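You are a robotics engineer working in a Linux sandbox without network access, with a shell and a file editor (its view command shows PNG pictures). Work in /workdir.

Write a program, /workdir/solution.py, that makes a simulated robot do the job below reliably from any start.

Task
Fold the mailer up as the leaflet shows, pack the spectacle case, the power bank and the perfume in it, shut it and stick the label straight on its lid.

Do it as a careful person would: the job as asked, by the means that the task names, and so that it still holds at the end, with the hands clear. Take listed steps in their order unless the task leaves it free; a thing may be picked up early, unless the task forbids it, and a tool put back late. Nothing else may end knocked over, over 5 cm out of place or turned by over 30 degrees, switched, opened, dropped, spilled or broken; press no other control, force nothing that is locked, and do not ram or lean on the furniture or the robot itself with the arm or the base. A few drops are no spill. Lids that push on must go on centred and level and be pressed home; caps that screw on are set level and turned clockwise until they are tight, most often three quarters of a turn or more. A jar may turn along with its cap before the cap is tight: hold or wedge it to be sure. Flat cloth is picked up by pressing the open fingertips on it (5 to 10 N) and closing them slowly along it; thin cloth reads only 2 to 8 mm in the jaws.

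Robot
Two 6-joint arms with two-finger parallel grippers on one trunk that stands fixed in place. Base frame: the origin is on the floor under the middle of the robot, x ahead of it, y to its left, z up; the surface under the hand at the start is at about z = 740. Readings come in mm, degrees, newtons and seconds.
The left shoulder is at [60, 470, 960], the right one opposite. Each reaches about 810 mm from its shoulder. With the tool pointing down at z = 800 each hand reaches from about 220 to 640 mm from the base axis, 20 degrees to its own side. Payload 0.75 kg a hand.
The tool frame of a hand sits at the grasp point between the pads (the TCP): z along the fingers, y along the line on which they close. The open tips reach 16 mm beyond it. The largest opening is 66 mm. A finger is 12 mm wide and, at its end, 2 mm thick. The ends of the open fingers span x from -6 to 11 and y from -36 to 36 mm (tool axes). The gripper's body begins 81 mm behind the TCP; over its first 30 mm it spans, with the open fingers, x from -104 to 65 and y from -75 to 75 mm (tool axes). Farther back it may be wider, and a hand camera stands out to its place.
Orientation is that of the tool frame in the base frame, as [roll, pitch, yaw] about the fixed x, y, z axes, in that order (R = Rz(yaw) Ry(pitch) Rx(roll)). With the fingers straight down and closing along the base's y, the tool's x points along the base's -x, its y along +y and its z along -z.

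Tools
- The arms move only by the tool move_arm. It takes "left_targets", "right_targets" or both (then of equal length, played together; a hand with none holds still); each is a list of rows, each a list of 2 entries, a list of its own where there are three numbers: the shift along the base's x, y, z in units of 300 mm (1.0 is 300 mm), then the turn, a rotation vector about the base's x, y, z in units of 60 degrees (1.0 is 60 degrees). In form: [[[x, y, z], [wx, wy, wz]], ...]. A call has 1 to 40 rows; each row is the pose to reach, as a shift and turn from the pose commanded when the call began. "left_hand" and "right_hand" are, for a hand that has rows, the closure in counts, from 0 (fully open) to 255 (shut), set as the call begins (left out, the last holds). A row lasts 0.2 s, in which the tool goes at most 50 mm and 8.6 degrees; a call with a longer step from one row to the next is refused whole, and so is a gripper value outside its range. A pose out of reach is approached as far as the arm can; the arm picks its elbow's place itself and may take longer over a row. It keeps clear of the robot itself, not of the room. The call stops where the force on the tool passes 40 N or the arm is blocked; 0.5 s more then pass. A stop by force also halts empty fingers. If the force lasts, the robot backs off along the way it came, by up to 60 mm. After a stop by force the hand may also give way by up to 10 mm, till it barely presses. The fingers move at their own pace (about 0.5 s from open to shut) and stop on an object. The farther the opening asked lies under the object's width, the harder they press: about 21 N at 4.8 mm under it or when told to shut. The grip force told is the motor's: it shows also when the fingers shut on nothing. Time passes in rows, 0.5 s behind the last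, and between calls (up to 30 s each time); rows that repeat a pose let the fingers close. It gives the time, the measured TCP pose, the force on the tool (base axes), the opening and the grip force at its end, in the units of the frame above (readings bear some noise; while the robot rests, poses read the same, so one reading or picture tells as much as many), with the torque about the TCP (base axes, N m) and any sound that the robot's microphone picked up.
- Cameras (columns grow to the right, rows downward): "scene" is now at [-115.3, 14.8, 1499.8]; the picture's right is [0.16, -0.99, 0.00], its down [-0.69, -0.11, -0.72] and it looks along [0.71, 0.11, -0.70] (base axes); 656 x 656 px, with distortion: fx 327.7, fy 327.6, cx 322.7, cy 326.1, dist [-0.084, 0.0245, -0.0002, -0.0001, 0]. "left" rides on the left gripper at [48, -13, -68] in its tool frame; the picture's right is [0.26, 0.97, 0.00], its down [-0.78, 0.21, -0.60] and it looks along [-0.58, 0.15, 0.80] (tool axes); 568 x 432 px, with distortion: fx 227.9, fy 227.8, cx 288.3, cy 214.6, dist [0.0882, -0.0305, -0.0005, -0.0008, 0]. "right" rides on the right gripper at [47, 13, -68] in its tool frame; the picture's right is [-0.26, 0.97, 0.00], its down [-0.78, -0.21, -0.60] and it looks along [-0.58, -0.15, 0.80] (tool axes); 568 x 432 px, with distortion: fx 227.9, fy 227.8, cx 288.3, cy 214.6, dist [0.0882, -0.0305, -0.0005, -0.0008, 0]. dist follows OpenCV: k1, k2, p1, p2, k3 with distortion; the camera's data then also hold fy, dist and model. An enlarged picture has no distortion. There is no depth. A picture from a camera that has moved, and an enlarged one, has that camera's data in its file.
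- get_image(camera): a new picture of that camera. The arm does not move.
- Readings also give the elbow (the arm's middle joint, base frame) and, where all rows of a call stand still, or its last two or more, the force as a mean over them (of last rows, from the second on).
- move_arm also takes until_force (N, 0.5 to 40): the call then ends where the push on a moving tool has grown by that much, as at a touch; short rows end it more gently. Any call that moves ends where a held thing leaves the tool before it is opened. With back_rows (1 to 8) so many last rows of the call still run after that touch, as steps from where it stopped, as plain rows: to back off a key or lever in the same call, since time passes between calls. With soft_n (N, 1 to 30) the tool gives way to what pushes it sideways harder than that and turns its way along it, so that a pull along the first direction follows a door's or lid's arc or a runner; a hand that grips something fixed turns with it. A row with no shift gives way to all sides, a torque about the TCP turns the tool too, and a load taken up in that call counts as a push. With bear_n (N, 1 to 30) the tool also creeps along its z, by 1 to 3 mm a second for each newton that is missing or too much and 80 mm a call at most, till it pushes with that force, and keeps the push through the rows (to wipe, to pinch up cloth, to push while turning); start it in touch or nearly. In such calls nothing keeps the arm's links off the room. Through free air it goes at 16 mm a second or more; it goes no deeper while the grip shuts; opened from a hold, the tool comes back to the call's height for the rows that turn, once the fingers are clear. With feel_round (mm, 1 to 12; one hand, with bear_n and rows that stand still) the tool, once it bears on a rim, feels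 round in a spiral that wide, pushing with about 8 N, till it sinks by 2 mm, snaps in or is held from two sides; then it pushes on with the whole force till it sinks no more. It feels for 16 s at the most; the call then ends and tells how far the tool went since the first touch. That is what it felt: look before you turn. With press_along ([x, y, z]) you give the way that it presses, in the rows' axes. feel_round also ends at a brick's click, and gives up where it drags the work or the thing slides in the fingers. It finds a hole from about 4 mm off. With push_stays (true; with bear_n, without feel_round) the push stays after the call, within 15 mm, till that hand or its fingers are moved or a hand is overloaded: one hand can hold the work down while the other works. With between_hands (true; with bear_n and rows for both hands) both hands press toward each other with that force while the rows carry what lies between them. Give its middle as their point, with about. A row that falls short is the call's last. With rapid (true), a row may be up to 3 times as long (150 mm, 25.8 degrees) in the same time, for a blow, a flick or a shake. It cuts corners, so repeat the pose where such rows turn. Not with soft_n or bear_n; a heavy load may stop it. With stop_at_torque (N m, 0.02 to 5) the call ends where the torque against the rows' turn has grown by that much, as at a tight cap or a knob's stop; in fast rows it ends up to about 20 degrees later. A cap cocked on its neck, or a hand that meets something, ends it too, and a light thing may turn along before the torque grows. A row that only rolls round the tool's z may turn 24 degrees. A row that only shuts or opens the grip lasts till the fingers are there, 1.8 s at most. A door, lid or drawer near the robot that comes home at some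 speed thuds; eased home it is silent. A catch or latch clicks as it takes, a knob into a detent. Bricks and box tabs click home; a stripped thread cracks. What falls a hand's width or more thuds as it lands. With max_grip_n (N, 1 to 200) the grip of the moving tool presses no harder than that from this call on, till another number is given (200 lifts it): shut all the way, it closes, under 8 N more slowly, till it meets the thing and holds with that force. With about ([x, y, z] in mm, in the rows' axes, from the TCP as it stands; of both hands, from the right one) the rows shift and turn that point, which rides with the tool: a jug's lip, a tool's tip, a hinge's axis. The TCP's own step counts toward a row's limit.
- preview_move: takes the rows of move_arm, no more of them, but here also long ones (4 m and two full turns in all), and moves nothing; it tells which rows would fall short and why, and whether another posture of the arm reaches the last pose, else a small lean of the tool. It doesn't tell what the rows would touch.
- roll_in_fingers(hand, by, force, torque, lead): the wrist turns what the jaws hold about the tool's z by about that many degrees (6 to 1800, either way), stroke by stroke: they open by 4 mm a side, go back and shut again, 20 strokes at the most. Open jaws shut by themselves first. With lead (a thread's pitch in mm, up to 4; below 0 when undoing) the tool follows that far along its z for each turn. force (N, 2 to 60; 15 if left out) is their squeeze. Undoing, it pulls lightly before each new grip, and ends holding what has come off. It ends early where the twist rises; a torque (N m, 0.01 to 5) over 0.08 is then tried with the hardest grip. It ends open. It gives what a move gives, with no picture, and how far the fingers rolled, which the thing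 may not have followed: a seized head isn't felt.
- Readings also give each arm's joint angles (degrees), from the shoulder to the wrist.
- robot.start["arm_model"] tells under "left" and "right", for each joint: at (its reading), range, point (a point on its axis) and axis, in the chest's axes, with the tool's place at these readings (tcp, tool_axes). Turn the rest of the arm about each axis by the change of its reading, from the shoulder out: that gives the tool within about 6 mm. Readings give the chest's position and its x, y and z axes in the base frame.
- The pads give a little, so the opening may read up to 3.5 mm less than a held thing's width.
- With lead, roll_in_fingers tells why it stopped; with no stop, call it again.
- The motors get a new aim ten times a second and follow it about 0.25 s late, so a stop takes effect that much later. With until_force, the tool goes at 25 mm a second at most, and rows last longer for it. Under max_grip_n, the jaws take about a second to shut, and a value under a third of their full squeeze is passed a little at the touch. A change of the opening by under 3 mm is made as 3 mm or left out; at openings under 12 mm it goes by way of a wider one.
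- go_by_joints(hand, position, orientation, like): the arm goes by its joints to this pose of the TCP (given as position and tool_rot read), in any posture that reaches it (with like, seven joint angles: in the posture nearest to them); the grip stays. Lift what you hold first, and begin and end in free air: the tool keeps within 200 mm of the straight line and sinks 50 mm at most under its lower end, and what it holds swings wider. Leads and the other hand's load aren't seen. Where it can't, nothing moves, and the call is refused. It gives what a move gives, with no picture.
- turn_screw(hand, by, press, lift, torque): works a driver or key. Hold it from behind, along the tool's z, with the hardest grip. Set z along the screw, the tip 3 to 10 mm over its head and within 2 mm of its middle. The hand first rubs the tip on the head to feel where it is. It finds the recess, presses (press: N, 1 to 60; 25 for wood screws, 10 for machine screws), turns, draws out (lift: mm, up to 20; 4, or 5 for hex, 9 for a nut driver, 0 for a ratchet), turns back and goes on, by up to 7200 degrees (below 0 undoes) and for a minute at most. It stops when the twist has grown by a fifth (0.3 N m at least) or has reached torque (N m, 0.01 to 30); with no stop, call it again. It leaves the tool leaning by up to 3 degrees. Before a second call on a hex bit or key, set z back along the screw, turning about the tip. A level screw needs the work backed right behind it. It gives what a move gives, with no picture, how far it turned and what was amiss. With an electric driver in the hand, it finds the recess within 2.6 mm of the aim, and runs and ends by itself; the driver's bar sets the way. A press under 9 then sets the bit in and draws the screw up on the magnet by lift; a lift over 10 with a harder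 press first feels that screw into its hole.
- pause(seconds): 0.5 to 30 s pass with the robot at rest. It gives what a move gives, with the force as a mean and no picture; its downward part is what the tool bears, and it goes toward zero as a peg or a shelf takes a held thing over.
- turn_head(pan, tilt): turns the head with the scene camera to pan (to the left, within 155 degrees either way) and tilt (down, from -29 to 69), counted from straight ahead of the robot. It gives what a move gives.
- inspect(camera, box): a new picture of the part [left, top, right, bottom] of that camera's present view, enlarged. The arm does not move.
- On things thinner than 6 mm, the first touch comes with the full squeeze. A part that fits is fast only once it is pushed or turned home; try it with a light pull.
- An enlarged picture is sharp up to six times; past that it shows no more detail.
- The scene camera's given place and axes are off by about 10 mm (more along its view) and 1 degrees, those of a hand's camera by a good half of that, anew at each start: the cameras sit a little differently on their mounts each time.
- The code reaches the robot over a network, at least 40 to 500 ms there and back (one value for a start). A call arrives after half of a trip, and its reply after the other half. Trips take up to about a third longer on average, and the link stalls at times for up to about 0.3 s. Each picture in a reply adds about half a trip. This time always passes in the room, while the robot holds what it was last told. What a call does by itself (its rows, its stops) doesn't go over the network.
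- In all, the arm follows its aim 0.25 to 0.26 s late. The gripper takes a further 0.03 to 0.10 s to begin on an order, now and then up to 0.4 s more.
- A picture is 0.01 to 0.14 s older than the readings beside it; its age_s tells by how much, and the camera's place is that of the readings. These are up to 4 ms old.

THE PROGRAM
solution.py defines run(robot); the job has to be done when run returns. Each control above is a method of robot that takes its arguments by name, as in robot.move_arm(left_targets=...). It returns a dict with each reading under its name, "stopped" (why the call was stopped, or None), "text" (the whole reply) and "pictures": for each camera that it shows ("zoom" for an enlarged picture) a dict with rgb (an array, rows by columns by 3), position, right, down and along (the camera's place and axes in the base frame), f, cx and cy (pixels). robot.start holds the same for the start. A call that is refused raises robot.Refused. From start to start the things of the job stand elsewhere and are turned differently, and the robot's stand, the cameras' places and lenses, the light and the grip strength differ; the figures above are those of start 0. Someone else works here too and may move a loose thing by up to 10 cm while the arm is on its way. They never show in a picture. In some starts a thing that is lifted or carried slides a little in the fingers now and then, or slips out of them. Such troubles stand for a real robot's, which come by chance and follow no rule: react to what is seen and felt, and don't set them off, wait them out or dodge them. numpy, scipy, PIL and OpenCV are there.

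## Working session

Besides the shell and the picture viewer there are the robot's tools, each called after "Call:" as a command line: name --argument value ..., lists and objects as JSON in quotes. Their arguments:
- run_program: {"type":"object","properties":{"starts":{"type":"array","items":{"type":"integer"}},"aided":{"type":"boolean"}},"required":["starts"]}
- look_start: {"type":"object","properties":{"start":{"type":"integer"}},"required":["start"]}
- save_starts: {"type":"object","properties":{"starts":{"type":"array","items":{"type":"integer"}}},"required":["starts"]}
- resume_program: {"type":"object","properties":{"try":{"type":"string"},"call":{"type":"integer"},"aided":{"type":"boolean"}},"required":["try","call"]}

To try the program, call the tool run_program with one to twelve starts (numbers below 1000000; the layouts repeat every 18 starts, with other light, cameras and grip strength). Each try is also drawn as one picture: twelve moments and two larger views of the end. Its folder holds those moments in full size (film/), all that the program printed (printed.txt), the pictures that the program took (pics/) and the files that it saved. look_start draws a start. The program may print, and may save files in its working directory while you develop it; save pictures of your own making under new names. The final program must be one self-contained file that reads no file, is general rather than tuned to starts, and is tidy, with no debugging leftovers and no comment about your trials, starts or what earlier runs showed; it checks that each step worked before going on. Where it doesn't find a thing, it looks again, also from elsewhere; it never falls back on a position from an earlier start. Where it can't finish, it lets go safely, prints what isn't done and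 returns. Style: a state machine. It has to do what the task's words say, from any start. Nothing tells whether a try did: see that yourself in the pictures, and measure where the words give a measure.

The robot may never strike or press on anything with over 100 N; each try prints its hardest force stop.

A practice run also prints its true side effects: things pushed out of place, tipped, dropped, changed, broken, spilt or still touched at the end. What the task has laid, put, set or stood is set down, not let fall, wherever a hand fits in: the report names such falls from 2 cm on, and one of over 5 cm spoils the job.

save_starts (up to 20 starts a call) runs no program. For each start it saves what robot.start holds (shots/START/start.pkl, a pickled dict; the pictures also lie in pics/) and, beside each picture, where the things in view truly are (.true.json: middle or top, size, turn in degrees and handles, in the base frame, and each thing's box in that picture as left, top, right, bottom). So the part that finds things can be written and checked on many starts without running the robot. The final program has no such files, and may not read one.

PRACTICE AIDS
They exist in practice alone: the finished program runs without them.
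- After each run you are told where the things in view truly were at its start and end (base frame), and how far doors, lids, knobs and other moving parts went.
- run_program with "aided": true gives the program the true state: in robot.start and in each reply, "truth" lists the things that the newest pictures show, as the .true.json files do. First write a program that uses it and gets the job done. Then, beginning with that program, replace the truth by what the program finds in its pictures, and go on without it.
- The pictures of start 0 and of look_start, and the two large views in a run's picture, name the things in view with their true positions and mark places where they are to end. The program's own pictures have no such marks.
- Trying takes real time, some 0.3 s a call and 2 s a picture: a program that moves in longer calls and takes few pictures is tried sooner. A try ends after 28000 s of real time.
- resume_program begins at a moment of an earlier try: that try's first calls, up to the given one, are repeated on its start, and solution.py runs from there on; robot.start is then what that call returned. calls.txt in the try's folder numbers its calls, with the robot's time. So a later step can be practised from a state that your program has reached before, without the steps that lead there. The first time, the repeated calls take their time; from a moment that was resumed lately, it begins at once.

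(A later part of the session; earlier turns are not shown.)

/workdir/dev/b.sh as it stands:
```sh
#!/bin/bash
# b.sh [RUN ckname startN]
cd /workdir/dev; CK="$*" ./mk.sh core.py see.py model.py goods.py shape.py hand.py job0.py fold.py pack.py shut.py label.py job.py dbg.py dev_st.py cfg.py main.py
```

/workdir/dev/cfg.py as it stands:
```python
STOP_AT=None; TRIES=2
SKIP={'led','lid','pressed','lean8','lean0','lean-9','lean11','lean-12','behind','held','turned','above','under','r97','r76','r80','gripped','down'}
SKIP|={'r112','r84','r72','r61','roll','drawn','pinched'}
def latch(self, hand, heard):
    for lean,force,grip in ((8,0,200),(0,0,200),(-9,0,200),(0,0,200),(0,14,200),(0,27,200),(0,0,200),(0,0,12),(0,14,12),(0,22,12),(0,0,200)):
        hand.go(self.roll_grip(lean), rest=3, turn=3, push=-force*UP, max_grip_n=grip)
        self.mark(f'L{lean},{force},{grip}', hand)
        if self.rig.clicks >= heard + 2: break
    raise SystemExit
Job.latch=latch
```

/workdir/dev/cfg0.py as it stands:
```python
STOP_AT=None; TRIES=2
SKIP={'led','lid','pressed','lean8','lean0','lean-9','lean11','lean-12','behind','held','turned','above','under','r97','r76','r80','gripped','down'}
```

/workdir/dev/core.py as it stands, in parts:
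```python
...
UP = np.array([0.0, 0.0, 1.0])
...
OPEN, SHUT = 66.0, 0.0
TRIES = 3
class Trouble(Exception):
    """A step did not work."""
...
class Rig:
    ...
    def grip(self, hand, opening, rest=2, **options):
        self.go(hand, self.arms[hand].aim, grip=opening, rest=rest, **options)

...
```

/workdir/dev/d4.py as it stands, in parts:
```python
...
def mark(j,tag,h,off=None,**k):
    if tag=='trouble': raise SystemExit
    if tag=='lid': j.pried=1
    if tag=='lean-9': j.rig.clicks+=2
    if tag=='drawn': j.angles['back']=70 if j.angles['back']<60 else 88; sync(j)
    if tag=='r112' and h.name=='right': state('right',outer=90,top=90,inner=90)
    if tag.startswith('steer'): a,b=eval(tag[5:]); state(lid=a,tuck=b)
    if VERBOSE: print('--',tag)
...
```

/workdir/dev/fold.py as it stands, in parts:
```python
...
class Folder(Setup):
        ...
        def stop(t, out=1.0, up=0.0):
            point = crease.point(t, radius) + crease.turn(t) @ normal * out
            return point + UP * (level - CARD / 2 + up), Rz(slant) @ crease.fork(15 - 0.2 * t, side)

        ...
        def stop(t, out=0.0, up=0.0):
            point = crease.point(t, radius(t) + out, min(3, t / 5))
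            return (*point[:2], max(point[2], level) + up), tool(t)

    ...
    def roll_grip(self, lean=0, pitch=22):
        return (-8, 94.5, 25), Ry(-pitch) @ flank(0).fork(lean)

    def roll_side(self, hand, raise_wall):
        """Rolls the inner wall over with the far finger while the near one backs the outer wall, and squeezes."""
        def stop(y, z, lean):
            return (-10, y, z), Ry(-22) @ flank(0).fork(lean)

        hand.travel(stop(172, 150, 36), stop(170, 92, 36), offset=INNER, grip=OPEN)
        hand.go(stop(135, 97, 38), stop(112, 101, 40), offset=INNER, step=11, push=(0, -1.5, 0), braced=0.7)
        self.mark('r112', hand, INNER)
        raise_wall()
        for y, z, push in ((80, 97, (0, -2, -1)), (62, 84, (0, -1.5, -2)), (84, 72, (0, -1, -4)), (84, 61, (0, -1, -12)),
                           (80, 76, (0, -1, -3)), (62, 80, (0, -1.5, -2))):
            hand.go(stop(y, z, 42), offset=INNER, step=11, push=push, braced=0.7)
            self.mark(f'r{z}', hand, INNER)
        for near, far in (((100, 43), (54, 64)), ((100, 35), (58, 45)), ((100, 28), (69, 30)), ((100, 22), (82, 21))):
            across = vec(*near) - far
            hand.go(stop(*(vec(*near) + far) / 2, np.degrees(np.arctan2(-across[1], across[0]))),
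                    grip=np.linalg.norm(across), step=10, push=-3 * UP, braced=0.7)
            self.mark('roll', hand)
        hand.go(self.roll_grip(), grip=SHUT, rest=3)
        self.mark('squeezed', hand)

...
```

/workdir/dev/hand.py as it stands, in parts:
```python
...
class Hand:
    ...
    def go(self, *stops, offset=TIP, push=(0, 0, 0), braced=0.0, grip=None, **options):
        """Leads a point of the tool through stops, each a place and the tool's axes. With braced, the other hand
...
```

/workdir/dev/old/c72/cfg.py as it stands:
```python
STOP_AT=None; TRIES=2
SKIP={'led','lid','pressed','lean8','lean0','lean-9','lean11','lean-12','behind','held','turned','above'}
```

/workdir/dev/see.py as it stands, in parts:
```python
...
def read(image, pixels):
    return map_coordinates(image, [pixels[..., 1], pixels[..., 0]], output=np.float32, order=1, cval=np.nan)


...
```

```bash
cd /workdir/dev && cat pack.py shut.py label.py
```

```text
# ---------------------------------------------------------------- packing

# Each of the goods: its colour and size; the middle of its underside in the mailer and its axes there; and the ways to
# hold it (which way round the hand is, and its pitch along the thing), which all keep the hand off the lid.
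Good = namedtuple("Good", "name colour size slot axes holds")
GOODS = (Good("power bank", "black", vec(85, 50, 20), vec(3, 28, CARD), np.eye(3), ((-1, 21), (-1, 15))),
         Good("perfume", "green", vec(75, 34, 26), vec(2, -36, CARD), np.eye(3), ((-1, 21), (-1, 15))),
         Good("spectacle case", "red", vec(135, 48, 26), vec(-8, 4, CARD + 26), Ry(-8) @ Rx(-3) @ Rz(-90), ((1, 8), (-1, 8))))

RIM = 64.4      # the height of the mailer's walls
# The hand as boxes in the tool's axes: lower and upper fingers, rail, motor, camera and wrist.
HAND_PARTS = np.array([((-18, -48, -50), (18, 48, -17)), ((-31, -61, -70), (31, 61, -50)), ((-35, -78, -105), (35, 78, -70)),
                       ((-104, -25, -135), (-35, 25, -85)), ((35, -25, -85), (65, 25, -60)), ((-38, -38, -215), (38, 38, -105))], float)
HAND_CORNERS = np.array([corner for part in HAND_PARTS for corner in product(*part.T)])


def off_points(pose, points):
    """By how much a hand at this pose clears some points."""
    local = (points - pose[0]) @ pose[1]
    return np.maximum(HAND_PARTS[:, None, 0] - local, local - HAND_PARTS[:, None, 1]).max(2).min()


def off_platform(pose):
    """By how much a hand at this pose clears the robot's platform."""
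    return (pose[0] + HAND_CORNERS @ pose[1].T - [PLATFORM[0], 0, PLATFORM[1]])[:, ::2].max(1).min()


class Packer(Folder):
    """Puts the goods into the mailer with the left hand."""

    def __init__(self, robot):
        super().__init__(robot)
        self.taken = {}     # for a hand that carries a thing, the pose at which it took it

    def seek_good(self, good):
        """The place of one of the goods on the table."""
        def on_table(x, y):
            return 150 < x < 750 and -100 < y < 750 and (np.abs(self.box.local(vec(x, y, TABLE))[:2]) > (75, 105)).any()

        for view in self.views("left", vec(390, 410, TABLE), 300):
            score, place = find_block(view, good.colour, good.size, on_table)
            say('   seek', good.name, view.hand, round(score, 2), place and place.origin, place and place.angle)
            if score > 0.5:
                return fit_block(view, place, good.size, (8, 5, 3))
        raise Trouble(f"the {good.name} is not in sight")

    def off_mailer(self, poses):
        """By how much a hand clears the mailer at these poses."""
        points = Shape(self.box, self.angles).points()
        return min(off_points(pose, points) for pose in poses)

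    def plan_grasp(self, good, place):
        """The poses at which the hand takes a thing and sets it down."""
        arm, best = self.arms["left"], (0.0, None)
        for half_turn, (side, pitch), lean in product((0, 180), good.holds, (0, 9, -9, 18, -18, 27, -27)):
            held, depth = Ry(-pitch) @ axes(-UP, vec(0, side, 0)), UP * (good.size[2] - 14)
            take = pose_at(place.origin + depth, Rz(place.angle + half_turn) @ Rx(lean) @ held)
            put = pose_at(self.box.at(good.slot + good.axes @ depth), self.box.R @ good.axes @ held)
            room = min(arm.room(p + UP * up, R) for p, R in (take, put) for up in (0, 90))
            if room > 4 and off_platform(take) > 3:
                free = self.off_mailer([(take[0] + UP * up, take[1]) for up in (0, 45, 90, 130)])
                score = (100 + min(room, 20) + pitch - 2 * abs(lean) + 3 * min(free - 20, 0)
                         - np.linalg.norm(rotvec(take[1] @ arm.aim[1].T)) / 30)
                best = max(best, (score, (take, put)), key=lambda pair: pair[0])
        require(best[1], f"no grasp reaches the {good.name}")
        return best[1]

    def close_in(self, good):
        """Comes down over a thing, following it by the hand's camera. Gives its place."""
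        rig, place, distance = self.rig, self.seek_good(good), 130
        for _ in range(6):
            p, R = self.plan_grasp(good, place)[0]
            rig.go("left", *self.way_round((p + UP * distance, R)), grip=OPEN)
            view, before = rig.look("left"), place
            score, rough = find_block(view, good.colour, good.size, lambda x, y: np.linalg.norm(vec(x, y, TABLE) - before.origin) < 140)
            require(score > 0.45, f"the {good.name} is not where it was")
            place = fit_block(view, before if rough.near(before, 12, 10, 180) else rough, good.size, (16, 8, 5, 4))
            say('   fit', distance, round(score, 2), rough.origin - place.origin, place.origin - before.origin, wrap(place.angle - before.angle, 180))
            if distance == 40 and place.near(before, 8, 6, 180):
                return place
            distance = 40 if place.near(before, 25, 15, 180) else 130
        raise Trouble(f"the {good.name} does not lie still")

    def way_round(self, pose):
        """Poses on the left hand's way to a pose that keep it off the mailer's lid."""
        rig, arm = self.rig, self.arms["left"]
        start, low, ways = arm.aim, min(arm.aim[0][2], pose[0][2]), []
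        for vias in ([], [(vec(310, 310, low + 20), pose[1])], [(start[0] + vec(0, 70, 20), start[1]), (vec(310, 380, low + 20), pose[1])]):
            way = [start]
            with suppress(Trouble):
                for stop in (*vias, pose):
                    way += [raised(step, low) for step in rig.by_joints("left", stop, way[-1])]
                ways.append((min(self.off_mailer(way), 20), way[1:]))
        require(ways, "the left hand does not reach")
        return max(ways, key=lambda pair: pair[0])[1]

    def take_good(self, good):
        """Takes a thing off the table. Gives the pose at which to set it down."""
        rig, arm = self.rig, self.arms["left"]
        (p, R), put = self.plan_grasp(good, self.close_in(good))
        rig.go("left", *self.way_round((p + UP * 40, R)), (p + UP * 24, R))
        rig.settle("left")
        for height in (10, 5, 0):
            rig.go("left", (p + UP * height, R), step=5)
            say('   down', rig.miss("left"), arm.force)
            require(rig.miss("left")[2] > -2.5 or arm.force[2] < 12, f"a finger came down on the {good.name}")
        rig.grip("left", SHUT, rest=6, max_grip_n=9)
        self.mark('gripped', self.left)
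        require(np.abs(arm.gap - good.size[1:]).min() < 5, f"the {good.name} is not between the fingers")
        self.taken["left"] = p, R
        rig.go("left", (p + UP * 90, R), step=15, carrying=True)
        require(np.abs(arm.gap - good.size[1:]).min() < 5, f"the {good.name} has slipped out of the fingers")
        return put

    def set_down(self, hand, pose):
        """Lowers what a hand carries from just above its place, and lets go of it."""
        rig, (p, R) = self.rig, pose
        rig.go(hand, (p + UP * 8, R), step=12, carrying=True)
        rig.settle(hand)
        rig.go(hand, (p - UP * 2, R), step=4, push=-2 * UP)
        self.mark('set', self.left)
        rig.go(hand, pose, grip=self.arms[hand].gap + 9, rest=2, max_grip_n=200)
        del self.taken[hand]

    def put_good(self, good, put):
        rig, (p, R) = self.rig, put
        rim = p + UP * (70 - good.slot[2]) + self.box.way(-0.5 * good.slot[2], 0, 0)
        beside = rim + self.box.way(-50, 170, 18)
        rig.go("left", *self.way_round((beside, R)), (rim + self.box.way(-20, 15, 15), R), (rim + UP * 6, R),
               step=25, carrying=True)
        rig.settle("left")
        self.mark('over', self.left)
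        self.set_down("left", put)
        rig.go("left", (rim, R), (rim + self.box.way(-25, 10, 20), R), (beside, R), step=25)

    def put_back(self, hand):
        """Sets what a hand still carries down where it took it."""
        pose = self.taken[hand]
        self.rig.go(hand, *self.rig.over(hand, pose, TABLE + 150), step=25)
        self.set_down(hand, pose)
        self.rig.shift(hand, UP * 100)

    def check_packed(self, good):
        corners = good.slot + (CORNERS * (good.size + [16, 16, 0])) @ good.axes.T
        self.covers[good.name] = corners
        view = self.see("lid").view
        opening = filled(view, self.box.at(CORNERS * [115, 179, 0] + UP * RIM))
        share = (coloured(view, good.colour) & opening).sum() / (filled(view, self.box.at(corners)) & opening).sum()
        say('   packed', round(share, 2))
        require(share > 0.15, f"the {good.name} is not in the mailer")


# ---------------------------------------------------------------- shutting

def lid(y=0.0):
    return Crease((60, y, RIM), UP, 173, up=(-1, 0, 0))


def tuck(lid_angle, y=0.0):
    return Crease(lid(y).point(lid_angle, 116.5), lid().turn(lid_angle) @ UP, 164, up=lid().turn(lid_angle) @ lid().up)


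def wing(lid_angle):
    return Crease(lid(86.5).point(lid_angle, 56), (0, 1, 0), 105, up=lid().turn(lid_angle) @ lid().up)


class Shutter(Packer):
    """Folds the lid's flaps and shuts it."""

    def fold_wing(self, hand, holder, rest):
        """Leads a wing round with the front finger and squeezes it against the lid."""
        give, heading = curve({0: rest, 15: rest + 7, 60: rest + 7, 120: rest}), curve({20: 18, 110: 0})

        def stop(t):
            return wing(give(t)).point(t, 38, 2), Rz(heading(t)) @ axes(vec(0, -1, -0.42), vec(1, 0, 0))

        upright = Ry(-21) @ axes(-UP, vec(0, -1, 0))
        holder.travel(((-50, 190, 135), upright), ((-35, 60, 135), upright), grip=SHUT)
        holder.hold(-12, 20, upright, z=CARD + 52, force=8)
        self.mark('held', holder)
        start, R = wing(rest).point(-42, 50), stop(0)[1]
        hand.travel((start + vec(10, 70, 30), R), (start, R), offset=INNER, grip=OPEN)
        hand.settle(INNER)
        self.mark('behind', hand, INNER)
        for angles in (arc(-25, 20, 14), arc(30, 50, 14), arc(60, 90, 14), arc(100, 135, 14)):
            hand.go(*map(stop, angles), offset=INNER, step=12, push=[wing(rest).force(t, 36) * (t > -10) for t in angles])
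            self.mark('led', hand, INNER)
        pinch, R = wing(rest).point(180, 33, 1.4), stop(180)[1]
        hand.go((pinch, R), grip=SHUT, rest=3, step=8)
        self.mark('squeezed', hand)
        hand.go((pinch, R), grip=OPEN, rest=1)
        hand.go((pinch + vec(0, 110, 15), R), step=20)
        holder.let_go(130)
        holder.go(((-50, 190, 135), upright))

    def hold_rim(self, hand):
        if self.holding[hand.name] != "rim":
            hand.hold(-5, 95, leaning(-90, 35, 180), z=RIM + 2, force=9)
            self.holding[hand.name] = "rim"

    def crease_tuck(self, hand, rest):
        """Pinches the tuck from the side and turns it forward."""
        def pinch(t, out=0.0):
            crease = tuck(rest + t / 40, 66)
            R = crease.turn(1.05 * t) @ axes(vec(0, -1, 0), crease.up)
            return crease.point(t, 27) - R[:, 2] * out, R

        hand.travel(pinch(0, 90), pinch(0), grip=50)
        hand.settle()
        self.rig.grip(hand.name, SHUT)
        hand.go(*map(pinch, arc(0, 92)), step=14, rest=1)
        self.mark('rolled', hand)
        hand.go(*map(pinch, arc(92, 48, 15)), step=14)
        hand.go(pinch(48), grip=16, rest=1)
        hand.go(pinch(48, 70))

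    def steer_tuck(self, hand, rest, bent):
        """With one finger on the tuck and one on the lid, swings the lid down and leads the tuck in behind the front wall."""
        def astride(lid_angle, angle):
            on_tuck = tuck(lid_angle, -24).point(angle, 37, CARD / 2)
            across = on_tuck - lid(-24).point(lid_angle, 90, CARD / 2)
            pitch, gap = max(-10, np.degrees(np.arctan2(-across[2], -across[0]))), np.linalg.norm(across)
            R = Ry(-pitch) @ Rx(-np.interp(lid_angle + angle, (50, 135), (30, 8))) @ axes(-UP, vec(1, 0, 0))
            return (on_tuck + R[:, 1] * gap / 2, R), gap

        def force(lid_angle, angle):
            crease, on_tuck = tuck(lid_angle), min(3.3 * (angle - bent), 215) / 37
            left = min(20 + 3.5 * (lid_angle - rest), 165) - on_tuck * (37 + 116.5 * np.cos(np.radians(angle)))
            return crease.turn(angle) @ crease.up * on_tuck + crease.up * max(0.0, left) / 90

        (point, R), gap = astride(rest, bent)
        hand.travel((point + vec(0, 170, 50), R), (point + UP * 40, R), (point + UP * 10, R), grip=gap)
        hand.settle()
        self.mark('above', hand)
        more = np.zeros(3)
        for leg in ([(0, bent), (20, bent + 7)], [(32, bent + 11), (42, bent + 15)], [(46, 80)], [(46, 92)], [(46, 104)],
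                    [(47, 113)], [(53, 113)], [(59, 112)], [(64, 110)], [(68, 108)], [(68, 108)]):
            leg = [(max(rest, lid_angle), angle) for lid_angle, angle in leg]
            hand.go(*[astride(*at)[0] for at in leg], grip=astride(*leg[-1])[1], step=6, rest=1, braced=0.7,
                    push=[force(*at) + more for at in leg])
            more = np.clip(more + 0.3 * hand.miss(), -6, 6)
            say('   miss', hand.miss(), more)
            self.mark(f'steer{tuple(map(round, leg[-1]))}', hand)
        R, finger = Ry(-8) @ Rx(-12) @ axes(-UP, vec(1, 0, 0)), vec(0, hand.arm.opening / 2, 16)
        hand.go((lid(-24).point(69, 90, CARD / 2), R), offset=finger, push=-2 * UP, step=6, braced=0.7)
        self.mark('turned', hand)
        for angle, down in ((73, 2), (80, 3), (86, 4), (90, 6), (91, 14)):
            hand.go((lid(-24).point(angle, 96, CARD / 2), R), offset=FINGER, grip=OPEN, step=6, push=-down * UP, rest=1)
            self.mark('down', hand, FINGER)
        hand.let_go(130)


# ---------------------------------------------------------------- the label

FEEDER_TOP = TABLE + 75.3
LID_TOP = RIM + CARD / 2
STRIP = 100 / 3                 # the label bends across its length, at about each third
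LABEL_EDGES = edges_of([[(-33, 0), (-33, 50), (33, 50), (33, 0)]], 0, 3)
LABEL_SPOT = vec(0, -15, LID_TOP)
RAILING = -680                  # how far to the right a hand may go


def paper_steps(view, point):
    """A search for the steps from white paper near a point, with its print wiped out, to anything less blue."""
    size = int(3 * view.focal[0] / np.linalg.norm(point - view.pose[0])) * 2 + 1
    blue, free = np.sqrt(cv2.morphologyEx(view.smooth[..., 2], cv2.MORPH_CLOSE, np.ones((size, size), np.uint8)) / 255), open_view(view)

    def seek(_, u, n, reach):
        found, height = steps_across(blue, u, n, reach, free)
        return found, height > 0.025

    return seek


def find_label(view):
    """How well a label on its dark feeder agrees with the picture at best (up to 1), and its rough place there."""
    step, half = 3.0, 54
    grid = level_grid((20, -760), (880, 60), FEEDER_TOP, step)
    light = np.clip(view.sample(balanced(view).mean(-1), grid), 0.45, 0.75)
    pale = np.where(view.sample(open_view(view).astype(np.float32), grid) > 0.5, (light - 0.6) / 0.15, 0).astype(np.float32)
    best = 0.0, None
    for angle in range(-180, 180, 4):
        x, y, _ = np.moveaxis(level_grid((-half * step,) * 2, (half * step + 1,) * 2, 0, step) @ Rz(angle), -1, 0)
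        label, top = (np.abs(x) < 33) & (np.abs(y) < 50), (np.abs(x - 57) < 51) & (np.abs(y) < 59)
        round_it = (np.abs(x - 90) < 50) & (np.abs(y) < 85) & ~top
        parts = ((label, 0.35), (top & (x > 34), -0.3), (top & ~label & (x < 34), -0.15), (round_it, 0.2))
        score = cv2.matchTemplate(pale, sum(part * weight / part.sum() for part, weight in parts).astype(np.float32), cv2.TM_CCORR)
        row, column = np.unravel_index(np.argmax(score), score.shape)
        if score[row, column] > best[0]:
            best = score[row, column], Place(*grid[row + half, column + half, :2], angle, FEEDER_TOP)
    return best


class LabelGrip:
    """A pinch of one end of the label. The fingers lie in that end's plane, slanted from the label's short way."""

    def __init__(self, end, slant, side):
        self.end, self.hinge = end, Crease((-22, end * STRIP / 2, 0), (0, end, 0), 0)
        self.tip = self.hinge.point(0, 21.5)
        self.R = axes(Rz(-end * slant)[:, 0], UP * side)

    def pose(self, place, bend, by=(0, 0, 0)):
        """The hand's pose for a label that lies at a place with the pinched end bent up, shifted in the label's axes."""
        return pose_at(place.at(self.hinge.carry(bend, self.tip) + by), place.R @ self.hinge.turn(bend) @ self.R)

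    def hanging(self, pose, values):
        """The label's edges in a hand at this pose, by its slip (x, y, turn), its twist and the droop of its free thirds."""
        edges = LABEL_EDGES
        for y, droop in ((-STRIP / 2, 3 + values[5]), (STRIP / 2, 10 + values[4])):
            hinge = Crease((0, self.end * y, 0), (0, -self.end, 0), 0)
            edges = np.where(self.end * LABEL_EDGES[:1, :, 1:2] < y, hinge.carry(-droop, edges), edges)
        local = Place(*values[:3], 0).at((edges - self.tip) @ Ry(values[3]).T)
        return pose[0] + (TIP + local @ self.R) @ pose[1].T

    def slipped(self, values):
        """Takes note of how the label has slipped between the fingers."""
        back = Rz(-values[2])
        self.tip, self.R = self.tip - back @ vec(values[0], values[1], 0), back @ self.R


class Labeller(Shutter):
    """Peels the label off its feeder with the right hand and sticks it on the lid."""

    def __init__(self, robot):
        super().__init__(robot)
        self.pinch = None

    def seek_label(self):
        for view in self.views("right", vec(400, -350, FEEDER_TOP), 270):
            score, place = find_label(view)
            say('   label', view.hand, round(score, 2), place and place.origin, place and place.angle)
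            if score > 0.65:
                return fit_place(view, place, LABEL_EDGES, (8, 5, 3), paper_steps(view, place.origin))[0]
        raise Trouble("the label is not in sight")

    def label_goal(self, grip):
        return Place(*self.box.at(LABEL_SPOT)[:2], self.box.angle + 90 * (1 + grip.end), TABLE + LID_TOP)

    def plan_peel(self, place):
        """The best pinch of the label, and the angle to which it bends the label's end."""
        arm, best = self.arms["right"], (-np.inf, None)
        for end, slant, side, bend in product((-1, 1), (90, 70, 110, 50), (1, -1), (15, 22, 30, 40, 50)):
            grip = LabelGrip(end, slant, side)
            p, R = grip.pose(place, bend)
            low = p - R[:, 2] * 15 - UP * 10 * np.sin(np.radians(bend)), R
            poses = [low, (p, R), (p + UP * 100, R)] + [grip.pose(self.label_goal(grip), 30, by) for by in (0 * UP, vec(0, end * 60, 100))]
            room = min(arm.room(*pose) for pose in poses)
            score = min(room, 22) - 0.4 * bend - 0.1 * abs(slant - 90) - 20 * (end > 0) + (R[:, 0] @ place.R[:, 0] > 0)
            if room > 5 and min(map(off_platform, poses)) > 5 and (low[0] + HAND_CORNERS @ R.T)[:, 1].min() > RAILING:
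                best = max(best, (score, (grip, bend)), key=lambda pair: pair[0])
        if best[1] is None:
            raise Trouble("no pinch reaches the label")
        return best[1]

    def peel_label(self):
        """Closes in on the label by the hand's camera, pinches one end and peels it off toward the other."""
        rig, place = self.rig, self.seek_label()
        grip, bend = self.plan_peel(place)
        say('   plan', grip.end, bend, grip.R[:, 2], grip.R[:, 1], self.arms['right'].readings_for(*grip.pose(place, bend)))
        p, R = grip.pose(place, bend)
        above = p - R[:, 2] * 25 + UP * 55 + R[:, 0] * (20 if R[:, 0] @ place.R[:, 0] > 0 else -25)
        rig.go("right", *rig.over("right", (above, R), FEEDER_TOP + 110), (above, R), grip=OPEN)
        before = place
        view = rig.look("right")
        place, share = fit_place(view, place, LABEL_EDGES, (16, 10, 5, 3), paper_steps(view, place.origin), vec(20, 20, 8, 5))
        say('   fit', round(share, 2), place.origin - before.origin, place.angle - before.angle)
        if share < 0.4:
            raise Trouble("the label is not where it was")
        normal, gap = grip.hinge.turn(bend) @ UP, 16 + 0.45 * bend

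        def under(angle, opening, below=0.0, back=0.0):
            """The pose in which the lower finger carries the label's edge at this angle."""
            edge = grip.hinge.point(angle, STRIP) - grip.hinge.point(bend, STRIP)
            return grip.pose(place, bend, edge + normal * (opening / 2 - below) - grip.hinge.turn(bend) @ grip.R[:, 2] * back)

        start = under(0, gap, 6, 28)
        rig.go("right", (start[0] + UP * 45, start[1]), start, grip=gap)
        rig.settle("right")
        rig.go("right", under(0, gap, 6), step=8)
        rig.settle("right")
        self.mark('round', self.right)
        rig.go("right", *[under(angle, gap) for angle in arc(0, bend, 10)], step=5)
        self.mark('bent', self.right)
        rig.go("right", under(bend, 12), grip=12)
        rig.go("right", under(bend, -3), grip=SHUT, rest=3)
        self.mark('pinched', self.right)
        for inward, up in ((1, 6), (4, 14), (7, 22), (10, 32)):
            rig.go("right", grip.pose(place, bend, (0, -grip.end * inward, up)), step=4)
            self.mark('peel', self.right)
            if np.linalg.norm(self.right.arm.force) > 17:
                raise Trouble("the label does not come off")
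        self.pinch, self.taken["right"] = grip, grip.pose(place, bend)
        rig.shift("right", UP * 80, step=20)
        self.mark('peeled', self.right)

    def aim_label(self):
        """Holds the label over its place and measures how it sits in the fingers."""
        rig, grip, goal = self.rig, self.pinch, self.label_goal(self.pinch)
        for _ in range(3):
            pose = grip.pose(goal, 30, (0, -grip.end * 15, 68))
            rig.go("right", *rig.over("right", pose, self.right.arm.aim[0][2]), pose, step=25, rest=3)
            view, held = rig.look("scene", goal.at(0, 0, 40), 130), self.right.arm.pose()
            values, _, agree = fit_outline(view, lambda v: view.project(grip.hanging(held, v)), vec(1, 1, 1.5, 2, 2, 1),
                                           (24, 14, 8, 4, 3), paper_steps(view, held[0]))
            say('   hang', values, round(agree.mean(), 2))
            if agree.mean() < 0.4:
                raise Trouble("the label is not in the hand")
            grip.slipped(values)
            if abs(values[2]) < 1.5:
                return 10 + values[4], 3 + values[5]
        raise Trouble("the label does not hold still in the fingers")

    def lay_label(self, droops):
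        """Sets the label's far end on the lid and lays the rest down; the left hand holds it while the right lets go."""
        rig, grip, goal = self.rig, self.pinch, self.label_goal(self.pinch)
        slopes = np.radians(30 + np.cumsum(droops))

        def laid(share, up=0.0):
            return grip.pose(goal, 30, (0, -grip.end * STRIP * (1 - np.cos(share * slopes)).sum(), STRIP * np.sin(share * slopes).sum() + up))

        rig.go("right", laid(1, 8), step=10)
        rig.settle("right")
        self.mark('hover', self.right)
        for share in (1, 0.7, 0.4, 0.2, 0.04):
            rig.go("right", laid(share), step=5)
            self.mark(f'lay{share}', self.right)
        R = leaning(-90, 25, 180)
        for y in (18, -10):
            self.left.hold(0, y, R, z=LID_TOP + 1, force=8)
            self.mark('held', self.left)
            if y > 0:
                self.left.let_go(LID_TOP + 30)
        p, S = grip.pose(goal, 30, grip.hinge.turn(30) @ UP * 4)
        rig.go("right", (p, S), grip=14, rest=2)
        del self.taken["right"]
        self.mark('open', self.right)
        for out in (6, 14, 40):
            rig.go("right", (p + goal.way(0, grip.end * out, 0), S), step=5)
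            self.mark('out', self.right)
        rig.go("right", (p + goal.way(0, grip.end * 60, 100), S))
        self.left.let_go(LID_TOP + 30)
        self.park("right")
        self.mark('laid', self.left)

    def press_label(self):
        """Dabs the label on, from the end that sticks already to the other."""
        R = leaning(-90, 25, 180)
        for y, x in product((40, 20, 0, -20, -40), (0, -24, 24)):
            point = LABEL_SPOT + vec(x, y, 0)
            self.left.go((point + UP * 12, R), (point + UP * 4, R), (point, R), (point, R), (point, R), (point + UP * 8, R),
                         push=np.outer((0, 0, -2, -9, -9, 0), UP), step=12)
        self.left.let_go(LID_TOP + 90)
        self.mark('pressed', self.left)

    def check_label(self):
        """Checks by sight that the label lies straight at its place on the shut lid."""
        self.covers["label"] = LABEL_SPOT + CORNERS * [90, 125, 0]
        view, goal = self.see().view, self.label_goal(self.pinch)
        place, share = fit_place(view, goal, LABEL_EDGES, (24, 12, 6, 3), paper_steps(view, goal.origin))
        say('   label at', self.box.local(place.origin), place.angle - goal.angle, round(share, 2))
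        require(share > 0.5 and place.near(goal, 20, 5), "the label does not lie straight on the lid")
```

```bash
cd /workdir/dev && cp fold.py old/fold_072.py && python3 - <<'E'
s=open('fold.py').read()
a=s.index('    def latch(self, hand, heard):')
s=s[:a]+'''    def latch(self, hand, heard):
        """Works the pinched roll till its tabs click. Where they stand on the base, leaning out lifts them over it; where
        they hang too high, a loose pinch strokes them down. Leaning in then sinks them into their slots."""
        for lean in (9, 12, 12):
            first = (lean, 0, 200) if hand.arm.gap > 9.2 else (0, 22, 12)
            for angle, down, squeeze in (first, (0, 0, 200), (-lean, 0, 200), (0, 0, 200)):
                hand.go(self.roll_grip(angle), rest=2, turn=3, push=-down * UP, max_grip_n=squeeze)
                self.mark(f'lean{angle}', hand)
                if self.rig.clicks >= heard + 2:
                    hand.go(self.roll_grip(), turn=3, push=-8 * UP, max_grip_n=200)
                    self.holding[hand.name] = "roll"
                    return
        raise Trouble(f"the {hand.name} wall's tabs do not click")
'''
open('fold.py','w').write(s)
E
cp cfg0.py cfg.py; cat >> cfg.py <<'E'
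STOP_AT='raise the right flap'
SKIP-={'lean8','lean0','lean-9','lean11','lean-12'}
SKIP|={'r112','r84','r72','r61','roll','drawn','pinched'}
E
./b.sh 072 12 start5
```

```text
resume 072_start5 call 240
```

Call:
resume_program --try "072_start5" --call 240 --aided true

```text
start 5: the program ran to its end; ended at 474 s after 66 calls; force stops 0; side effects: none; picture: runs/074_start5/film.png
truly, at the start (base frame, mm): mailer middle [298.0, 5.0, 741.0], turned -68.0 degrees; spectacle case middle [339.0, 521.0, 753.0], turned 92.0 degrees; mailer inside top [302.0, 6.0, 743.0], turned -68.0 degrees; power bank middle [429.0, 335.0, 750.0], turned 102.0 degrees; perfume middle [271.0, 335.0, 753.0], turned -89.0 degrees; label middle [349.0, -355.0, 815.0], turned -51.0 degrees; mailer right outer wall middle [346.0, -116.0, 741.0], turned to -0.0 degrees (shut 90.0, open 0.0); mailer back wall middle [383.0, 38.0, 741.0], turned to -0.0 degrees (shut 90.0, open 0.0); mailer right back ear middle [426.0, -75.0, 741.0], turned to 0.0 degrees (shut 90.0, open 0.0); mailer right wall top middle [359.0, -148.0, 741.0], turned to 0.0 degrees (shut 90.0, open 0.0); mailer front wall middle [214.0, -28.0, 741.0], turned to 0.0 degrees (shut 90.0, open 0.0); mailer right front ear middle [260.0, -141.0, 741.0], turned to -0.0 degrees (shut 90.0, open 0.0); mailer right inner wall middle [372.0, -180.0, 741.0], turned to 0.0 degrees (shut 90.0, open 0.0); mailer right lid wing middle [506.0, -31.0, 741.0], turned to 0.0 degrees (shut 90.0, open 0.0); mailer lid middle [465.0, 71.0, 741.0], turned to -0.0 degrees (shut 90.0, open 0.0); mailer left back ear middle [336.0, 151.0, 741.0], turned to 0.0 degrees (shut 90.0, open 0.0)
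truly, at the end (base frame, mm): mailer middle [379.0, 25.0, 780.0], turned -123.0 degrees; spectacle case middle [339.0, 521.0, 753.0], turned 92.0 degrees; mailer inside top [382.0, 23.0, 779.0], turned -123.0 degrees; power bank middle [429.0, 335.0, 750.0], turned 102.0 degrees; perfume middle [271.0, 335.0, 753.0], turned -89.0 degrees; label middle [349.0, -355.0, 815.0], turned -51.0 degrees; label feeder middle [388.0, -324.0, 777.0], turned -51.0 degrees; mailer left front ear middle [426.0, 109.0, 826.0], turned to 86.8 degrees (shut 90.0, open 0.0); mailer left wall top middle [482.0, 124.0, 819.0], turned to 37.8 degrees (shut 90.0, open 0.0); mailer left outer wall middle [456.0, 117.0, 798.0], turned to 50.0 degrees (shut 90.0, open 0.0); mailer right inner wall middle [272.0, -143.0, 781.0], turned to -0.0 degrees (shut 90.0, open 0.0); mailer left inner wall middle [476.0, 95.0, 832.0], turned to 67.2 degrees (shut 90.0, open 0.0); mailer right lid wing middle [459.0, -157.0, 747.0], turned to 0.1 degrees (shut 90.0, open 0.0); mailer right wall top middle [290.0, -114.0, 781.0], turned to 0.2 degrees (shut 90.0, open 0.0); mailer right back ear middle [389.0, -98.0, 768.0], turned to 82.2 degrees (shut 90.0, open 0.0); mailer front wall middle [357.0, 39.0, 843.0], turned to 87.1 degrees (shut 90.0, open 0.0)
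truly, parts that move: mailer right outer wall turns from 90 (shut) to 0 (open) degrees: -0 at the start, -0 to 2.9 on the way, 0.2 at the end; mailer back wall turns from 90 (shut) to 0 (open) degrees: -0 at the start, -0 to 85 on the way, 41.2 at the end; mailer right back ear turns from 90 (shut) to 0 (open) degrees: 0 at the start, 0 to 90.9 on the way, 82.2 at the end; mailer right wall top turns from 90 (shut) to 0 (open) degrees: 0 at the start, 0 to 0.2 on the way, 0.2 at the end; mailer front wall turns from 90 (shut) to 0 (open) degrees: 0 at the start, 0 to 89.5 on the way, 87.1 at the end; mailer right front ear turns from 90 (shut) to 0 (open) degrees: -0 at the start, -0 to 88 on the way, 87.9 at the end; mailer right inner wall turns from 90 (shut) to 0 (open) degrees: 0 at the start, 0 to 0 on the way, -0 at the end; mailer right lid wing turns from 90 (shut) to 0 (open) degrees: 0 at the start, 0 to 0.1 on the way, 0.1 at the end
Stopped, as the mailer does not look as it should. Not done: roll the left wall, raise the right flap, roll the right wall, place the mailer, pack the power bank, pack the perfume, pack the spectacle case, fold the left wing, fold the right wing, fold the tuck, shut the lid, peel the label, lay the label, press the label on.
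```

```bash
cd /workdir/dev && cut -c1-220 ../runs/074_start5/out.txt | sed -E 's/(fw|lbe|lfe|rbe|rfe|llw|rlw|lid)=[-0-9]+\?? ?//g' | tail -28
```

```text
   r80 l [-14.3  55.8  76.2] F [-2.   2.1 -0.5] g 66.0
   roll l [-11.3  76.3  47.5] F [-0.   0.7 -0.4] g 51.2
   roll l [-9.6 78.6 36. ] F [-1.1  2.1  1.8] g 43.5
   roll l [-8.6 84.9 27.5] F [-3.6  3.3  4. ] g 31.3
   STOP 260 stopped in row 1 (left hand): the held thing left the tool; the commanded pose is now the measured one
   TEXT 260 stopped in row 1 (left hand): the held thing left the tool; the commanded pose is now the measured one
   roll l [-6.9 92.  24.6] F [-4.1  4.5  3.5] g 15.6
   squeezed 0 l [-6.8 94.1 25.6] F [ 2.7 -0.3 -5. ] g 8.3 bw=84 liw=114 low=90 lwt=66 [389.  10. -18.] t 0
   lean0 1 l [-8.9 93.5 24.1] F [ 9.1 -3.6 15.3] g 8.7 bw=84 liw=112 low=90 lwt=68 [388.   9. -17.] t 0
   lean0 2 l [-6.  93.9 26.7] F [-1.2  3.4 -3. ] g 8.3 bw=84 liw=112 low=90 lwt=68 row=1 [389.   9. -18.] t 1
   lean-9 3 l [-4.9 94.  29.1] F [-6.1  6.9  3.5] g 9.2 bw=84? liw=108 low=90 lwt=72 row=2 [390.   9. -18.] t 2
   lean0 4 l [-5.7 93.7 25.7] F [ 4.8 -1.5 -4.2] g 8.3 bw=84 liw=116 low=90 lwt=64 row=1 [389.   9. -18.] t 0
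   lean0 5 l [-7.3 93.2 23.9] F [ 5.9 -2.1 17.8] g 8.7 bw=84 liw=114 low=90 lwt=66 row=1 [389.   9. -17.] t 0
   lean0 6 l [-6.7 93.4 25.5] F [-1.8  3.3 -3.2] g 8.3 bw=84 liw=114 low=90 lwt=66 row=1 [389.   9. -17.] t 0
   lean-12 7 l [-4.3 92.7 33.3] F [-9.8  9.7  6. ] g 10.0 bw=84 liw=109 low=90 lwt=72 row=3 [390.   8. -18.] t 3
   lean0 8 l [-5.8 92.8 25.8] F [ 3.6 -0.8 -5.1] g 8.3 bw=84 liw=118 low=90 lwt=61 row=1 [389.   8. -17.] t 0
   lean0 9 l [-8.8 92.  23.7] F [ 6.3 -3.  15.8] g 8.7 bw=84 liw=116 low=90 lwt=64 row=1 [388.   8. -17.] t 0
   lean0 10 l [-6.4 92.7 26.3] F [-2.6  3.4 -4.2] g 8.3 bw=84 liw=116 low=90 lwt=64 row=1 [389.   8. -17.] t 1
   lean-12 11 l [-4.3 92.6 32.6] F [-7.2  8.9  7.3] g 10.2 bw=84 liw=111 low=90 lwt=69 row=3 [390.   8. -18.] t 3
   lean0 12 l [-5.3 92.  25.7] F [ 4.5 -2.  -4.6] g 8.3 bw=84 liw=119 low=90 lwt=61 row=1 [390.   7. -17.] t 1
TROUBLE roll the left wall: the left wall's tabs do not click
   trouble 13 l [-5.3 92.  25.7] F [ 4.5 -2.  -4.6] g 8.3 bw=84 liw=119 low=90 lwt=61 row=1 [390.   7. -17.] t 1
   see 14 [401.   27.3 -35.5] [22.   2.3 -3. ] 0.327 back=2/41? left outer=88/50 left top=68/38 tilt 40
   see 15 [438.1  50.7 -45.7] [ 59.1  25.7 -13.2] 0.303 back=-1/41? left outer=98/50 left top=88/38 tilt 40
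TROUBLE roll the left wall: the mailer does not look as it should
   trouble 16 l [-95.6 259.7 168.3] F [ 3.1 -0.  -1.1] g 28.7 bw=41? liw=67 low=50 lwt=38 [379.  25. -33.] t 40
END roll the left wall bw=41? liw=67 low=50 lwt=38 
real 237 robot 474.1 calls 306
```

```bash
cd /workdir/dev && python3 - <<'E'
s=open('fold.py').read()
a=s.index('    def latch(self, hand, heard):')
s=s[:a]+'''    def latch(self, hand, heard):
        """Rocks the pinched roll till its tabs click. Leaning out lifts them over the base; where they hang too high
        already, the jaws lean out loosely and take a new grip. Leaning in then sinks the tabs into their slots."""
        for lean in (9, 12, 12):
            if hand.arm.gap < 9.2:
                hand.go(self.roll_grip(), grip=20, rest=1)
                hand.go(self.roll_grip(lean), turn=3)
            for angle, down in ((lean, 0), (0, 4), (-9, 12), (0, 8)):
                hand.go(self.roll_grip(angle), grip=SHUT, rest=2, turn=3, push=-down * UP)
                self.mark(f'lean{angle}', hand)
                if self.rig.clicks >= heard + 2:
                    hand.go(self.roll_grip(), turn=3, push=-8 * UP)
                    self.holding[hand.name] = "roll"
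                    return
        raise Trouble(f"the {hand.name} wall's tabs do not click")
'''
open('fold.py','w').write(s)
E
sed -i 's/TRIES=2/TRIES=1/' cfg.py; ./b.sh 072 12 start5
```

```text
resume 072_start5 call 240
```

Call:
resume_program --try "072_start5" --call 240 --aided true

```text
start 5: the program ran to its end; ended at 430 s after 34 calls; force stops 0; side effects: lp box left side is still touched; lp box left inner is still touched; picture: runs/075_start5/film.png
truly, at the start (base frame, mm): mailer middle [298.0, 5.0, 741.0], turned -68.0 degrees; spectacle case middle [339.0, 521.0, 753.0], turned 92.0 degrees; mailer inside top [302.0, 6.0, 743.0], turned -68.0 degrees; power bank middle [429.0, 335.0, 750.0], turned 102.0 degrees; perfume middle [271.0, 335.0, 753.0], turned -89.0 degrees; label middle [349.0, -355.0, 815.0], turned -51.0 degrees; mailer right outer wall middle [346.0, -116.0, 741.0], turned to -0.0 degrees (shut 90.0, open 0.0); mailer back wall middle [383.0, 38.0, 741.0], turned to -0.0 degrees (shut 90.0, open 0.0); mailer right back ear middle [426.0, -75.0, 741.0], turned to 0.0 degrees (shut 90.0, open 0.0); mailer right wall top middle [359.0, -148.0, 741.0], turned to 0.0 degrees (shut 90.0, open 0.0); mailer front wall middle [214.0, -28.0, 741.0], turned to 0.0 degrees (shut 90.0, open 0.0); mailer right front ear middle [260.0, -141.0, 741.0], turned to -0.0 degrees (shut 90.0, open 0.0); mailer right inner wall middle [372.0, -180.0, 741.0], turned to 0.0 degrees (shut 90.0, open 0.0); mailer right lid wing middle [506.0, -31.0, 741.0], turned to 0.0 degrees (shut 90.0, open 0.0); mailer lid middle [465.0, 71.0, 741.0], turned to -0.0 degrees (shut 90.0, open 0.0); mailer left back ear middle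 [336.0, 151.0, 741.0], turned to 0.0 degrees (shut 90.0, open 0.0)
truly, at the end (base frame, mm): mailer middle [387.0, 11.0, 742.0], turned -107.0 degrees; spectacle case middle [339.0, 521.0, 753.0], turned 92.0 degrees; mailer inside top [391.0, 10.0, 743.0], turned -107.0 degrees; power bank middle [429.0, 335.0, 750.0], turned 102.0 degrees; perfume middle [271.0, 335.0, 753.0], turned -89.0 degrees; label middle [349.0, -355.0, 815.0], turned -51.0 degrees; mailer left front ear middle [384.0, 112.0, 772.0], turned to 89.5 degrees (shut 90.0, open 0.0); mailer left inner wall middle [415.0, 99.0, 775.0], turned to 101.1 degrees (shut 90.0, open 0.0); mailer left outer wall middle [417.0, 105.0, 773.0], turned to 89.7 degrees (shut 90.0, open 0.0); mailer left wall top middle [416.0, 102.0, 805.0], turned to 79.2 degrees (shut 90.0, open 0.0); mailer left back ear middle [449.0, 91.0, 774.0], turned to 89.5 degrees (shut 90.0, open 0.0); mailer right lid wing middle [414.0, -113.0, 862.0], turned to 0.1 degrees (shut 90.0, open 0.0); mailer front wall middle [331.0, 29.0, 773.0], turned to 89.2 degrees (shut 90.0, open 0.0); mailer right front ear middle [327.0, -70.0, 772.0], turned to 87.8 degrees (shut 90.0, open 0.0); mailer right back ear middle [391.0, -93.0, 774.0], turned to 82.4 degrees (shut 90.0, open 0.0); mailer left lid wing middle [477.0, 98.0, 862.0], turned to 9.0 degrees (shut 90.0, open 0.0)
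truly, parts that move: mailer right outer wall turns from 90 (shut) to 0 (open) degrees: -0 at the start, -0 to 0.6 on the way, 0.3 at the end; mailer back wall turns from 90 (shut) to 0 (open) degrees: -0 at the start, -0 to 85.6 on the way, 85.6 at the end; mailer right back ear turns from 90 (shut) to 0 (open) degrees: 0 at the start, 0 to 90.1 on the way, 82.4 at the end; mailer right wall top turns from 90 (shut) to 0 (open) degrees: 0 at the start, 0 to 0.2 on the way, 0.2 at the end; mailer front wall turns from 90 (shut) to 0 (open) degrees: 0 at the start, 0 to 89.5 on the way, 89.2 at the end; mailer right front ear turns from 90 (shut) to 0 (open) degrees: -0 at the start, -0 to 87.9 on the way, 87.8 at the end; mailer right inner wall turns from 90 (shut) to 0 (open) degrees: 0 at the start, 0 to 0 on the way, -0 at the end; mailer right lid wing turns from 90 (shut) to 0 (open) degrees: 0 at the start, 0 to 0.1 on the way, 0.1 at the end
```

```bash
cd /workdir/dev && cut -c1-220 ../runs/075_start5/out.txt | sed -E 's/(fw|lbe|lfe|rbe|rfe|llw|rlw|lid)=[-0-9]+\?? ?//g' | tail -18
```

```text
   drawn r [26.2 96.5 14. ] F [ 0.8 -1.1 24.3] g 2.0
   r97 l [-16.4  72.3  94.2] F [-2.7  2.2  1.7] g 65.6
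   r84 l [-15.3  55.3  80.2] F [-3.3  2.8  3.3] g 65.8
   r72 l [-15.2  74.6  69.4] F [ 1.9 -2.8  4. ] g 66.0
   r61 l [-15.   72.1  62.9] F [-0.8 -1.3 16.9] g 66.0
   r76 l [-15.8  73.5  71.4] F [ 0.1  0.3 -2.3] g 66.0
   r80 l [-14.2  56.2  75.5] F [-0.8  1.2 -1.3] g 66.0
   roll l [-12.2  76.3  47.3] F [0.1 0.  0.1] g 50.8
   roll l [-9.1 79.3 35.5] F [-1.   3.7  2. ] g 42.5
   roll l [-8.8 85.1 27.7] F [-0.4  3.8  3.1] g 31.8
   roll l [-7.9 90.6 25.1] F [-6.6  7.1 13. ] g 17.9
   squeezed 0 l [-7.6 95.3 25.5] F [ 1.3  0.5 -0.4] g 8.3 bw=85 liw=111 low=90 lwt=69 [388.  11. -18.] t 0
   lean9 1 l [-8.9 94.  22.8] F [ 3.8 -1.8 -0.4] g 11.9 bw=85 liw=108 low=90 lwt=69 [389.  11. -18.] t 0
   lean0 2 l [-8.9 95.6 22.2] F [-4.9  5.1  7.3] g 8.3 bw=85? liw=106 low=90 lwt=74 [389.  11. -18.] t 0
   TEXT 269 heard: click, click
   lean-9 3 l [-8.9 96.4 21.6] F [-4.3  7.6 16.6] g 10.4 bw=85? liw=101 low=90 lwt=80 [389.  11. -18.] t 0
END raise the right flap bw=86? liw=101 low=90 lwt=79 
real 123 robot 430.2 calls 274
```

```bash
cd /workdir/dev && for f in ../runs/07[12]_start*/out.txt; do echo -n "${f:8:11} "; grep -E "^## [0-9]+ roll the (left|right)" $f | head -3 | python3 -c "
import sys,re
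for l in sys.stdin:
    s='l' if 'left' in l else 'r'; d=dict(re.findall(r'(\w+)=(-?\d+)',l)); print(s,[d.get(s+k,'0') for k in('ow','wt','iw')],end=' ')
print()"; done
```

```text
071_start0/ l ['45', '39', '3'] l ['45', '39', '3'] 
071_start16 l ['47', '44', '2'] 
071_start3/ l ['45', '28', '19'] l ['51', '34', '70'] 
071_start5/ l ['45', '42', '2'] r ['90', '90', '2'] 
071_start7/ l ['46', '43', '2'] r ['90', '82', '2'] 
071_start8/ l ['47', '30', '16'] r ['90', '49', '2'] 
072_start0/ l ['45', '33', '12'] r ['90', '91', '2'] 
072_start16 l ['46', '30', '18'] r ['89', '91', '2'] 
072_start3/ l ['45', '30', '16'] r ['90', '77', '2'] 
072_start5/ l ['45', '30', '17'] l ['50', '38', '66'] 
072_start7/ l ['45', '32', '15'] r ['90', '89', '2'] 
072_start8/ 
```

```bash
cd /workdir/dev && python3 - <<'E'
s=open('fold.py').read()
old=s[s.index("        for y, z, push in ((80, 97"):s.index("            hand.go(stop(y, z, 42)")]
s=s.replace(old,"        for y, z, push in ((80, 97, (0, -2, -1)), (62, 84, (0, -1.5, -2)), (84, 72, (0, -1, -4)), (62, 80, (0, -1.5, -2))):\n")
open('fold.py','w').write(s)
E
cat > cfg0.py <<'E'
STOP_AT=None; TRIES=2
SKIP={'led','lid','pressed','lean9','lean12','lean0','lean-9','behind','held','turned','above','under','r97','r80','r112','r84','gripped','down','roll','drawn','pinched'}
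E
cp cfg0.py cfg.py; ./b.sh; python3 d4.py | tail -5
cat s.sh w.sh
```

```text
   miss [ 0.  0. -0.] [-0.  0. -0.]
   miss [0. 0. 0.] [-0.  0. -0.]
   miss [0. 0. 0.] [-0.  0. -0.]
   miss [ 0.  0. -0.] [-0.  0. -0.]
   miss [ 0.  0. -0.] [-0.  0. -0.]
#!/bin/bash
# s.sh RUN : troubles per start
for d in /workdir/runs/$1_*; do echo "# $(basename $d) $(tail -1 $d/out.txt)"; grep -n "TROUBLE\|Traceback\|Error\|STOP" $d/out.txt | grep -v "left the tool" | cut -c1-${2:-150}; done
#!/bin/bash
# w.sh RUN START from to
sed -n "$3,$4p" /workdir/runs/$1_start$2/out.txt | grep -v "## checkpoint" | cut -c1-${5:-230}Traceback (most recent call last):
  File "/workdir/dev/d4.py", line 33, in <module>
    try: j.run('lift the lid')
         ~~~~~^^^^^^^^^^^^^^^^
  File "<string>", line 2163, in run
  File "<string>", line 2080, in do_shut
AttributeError: 'NoneType' object has no attribute 'edge_along'
```

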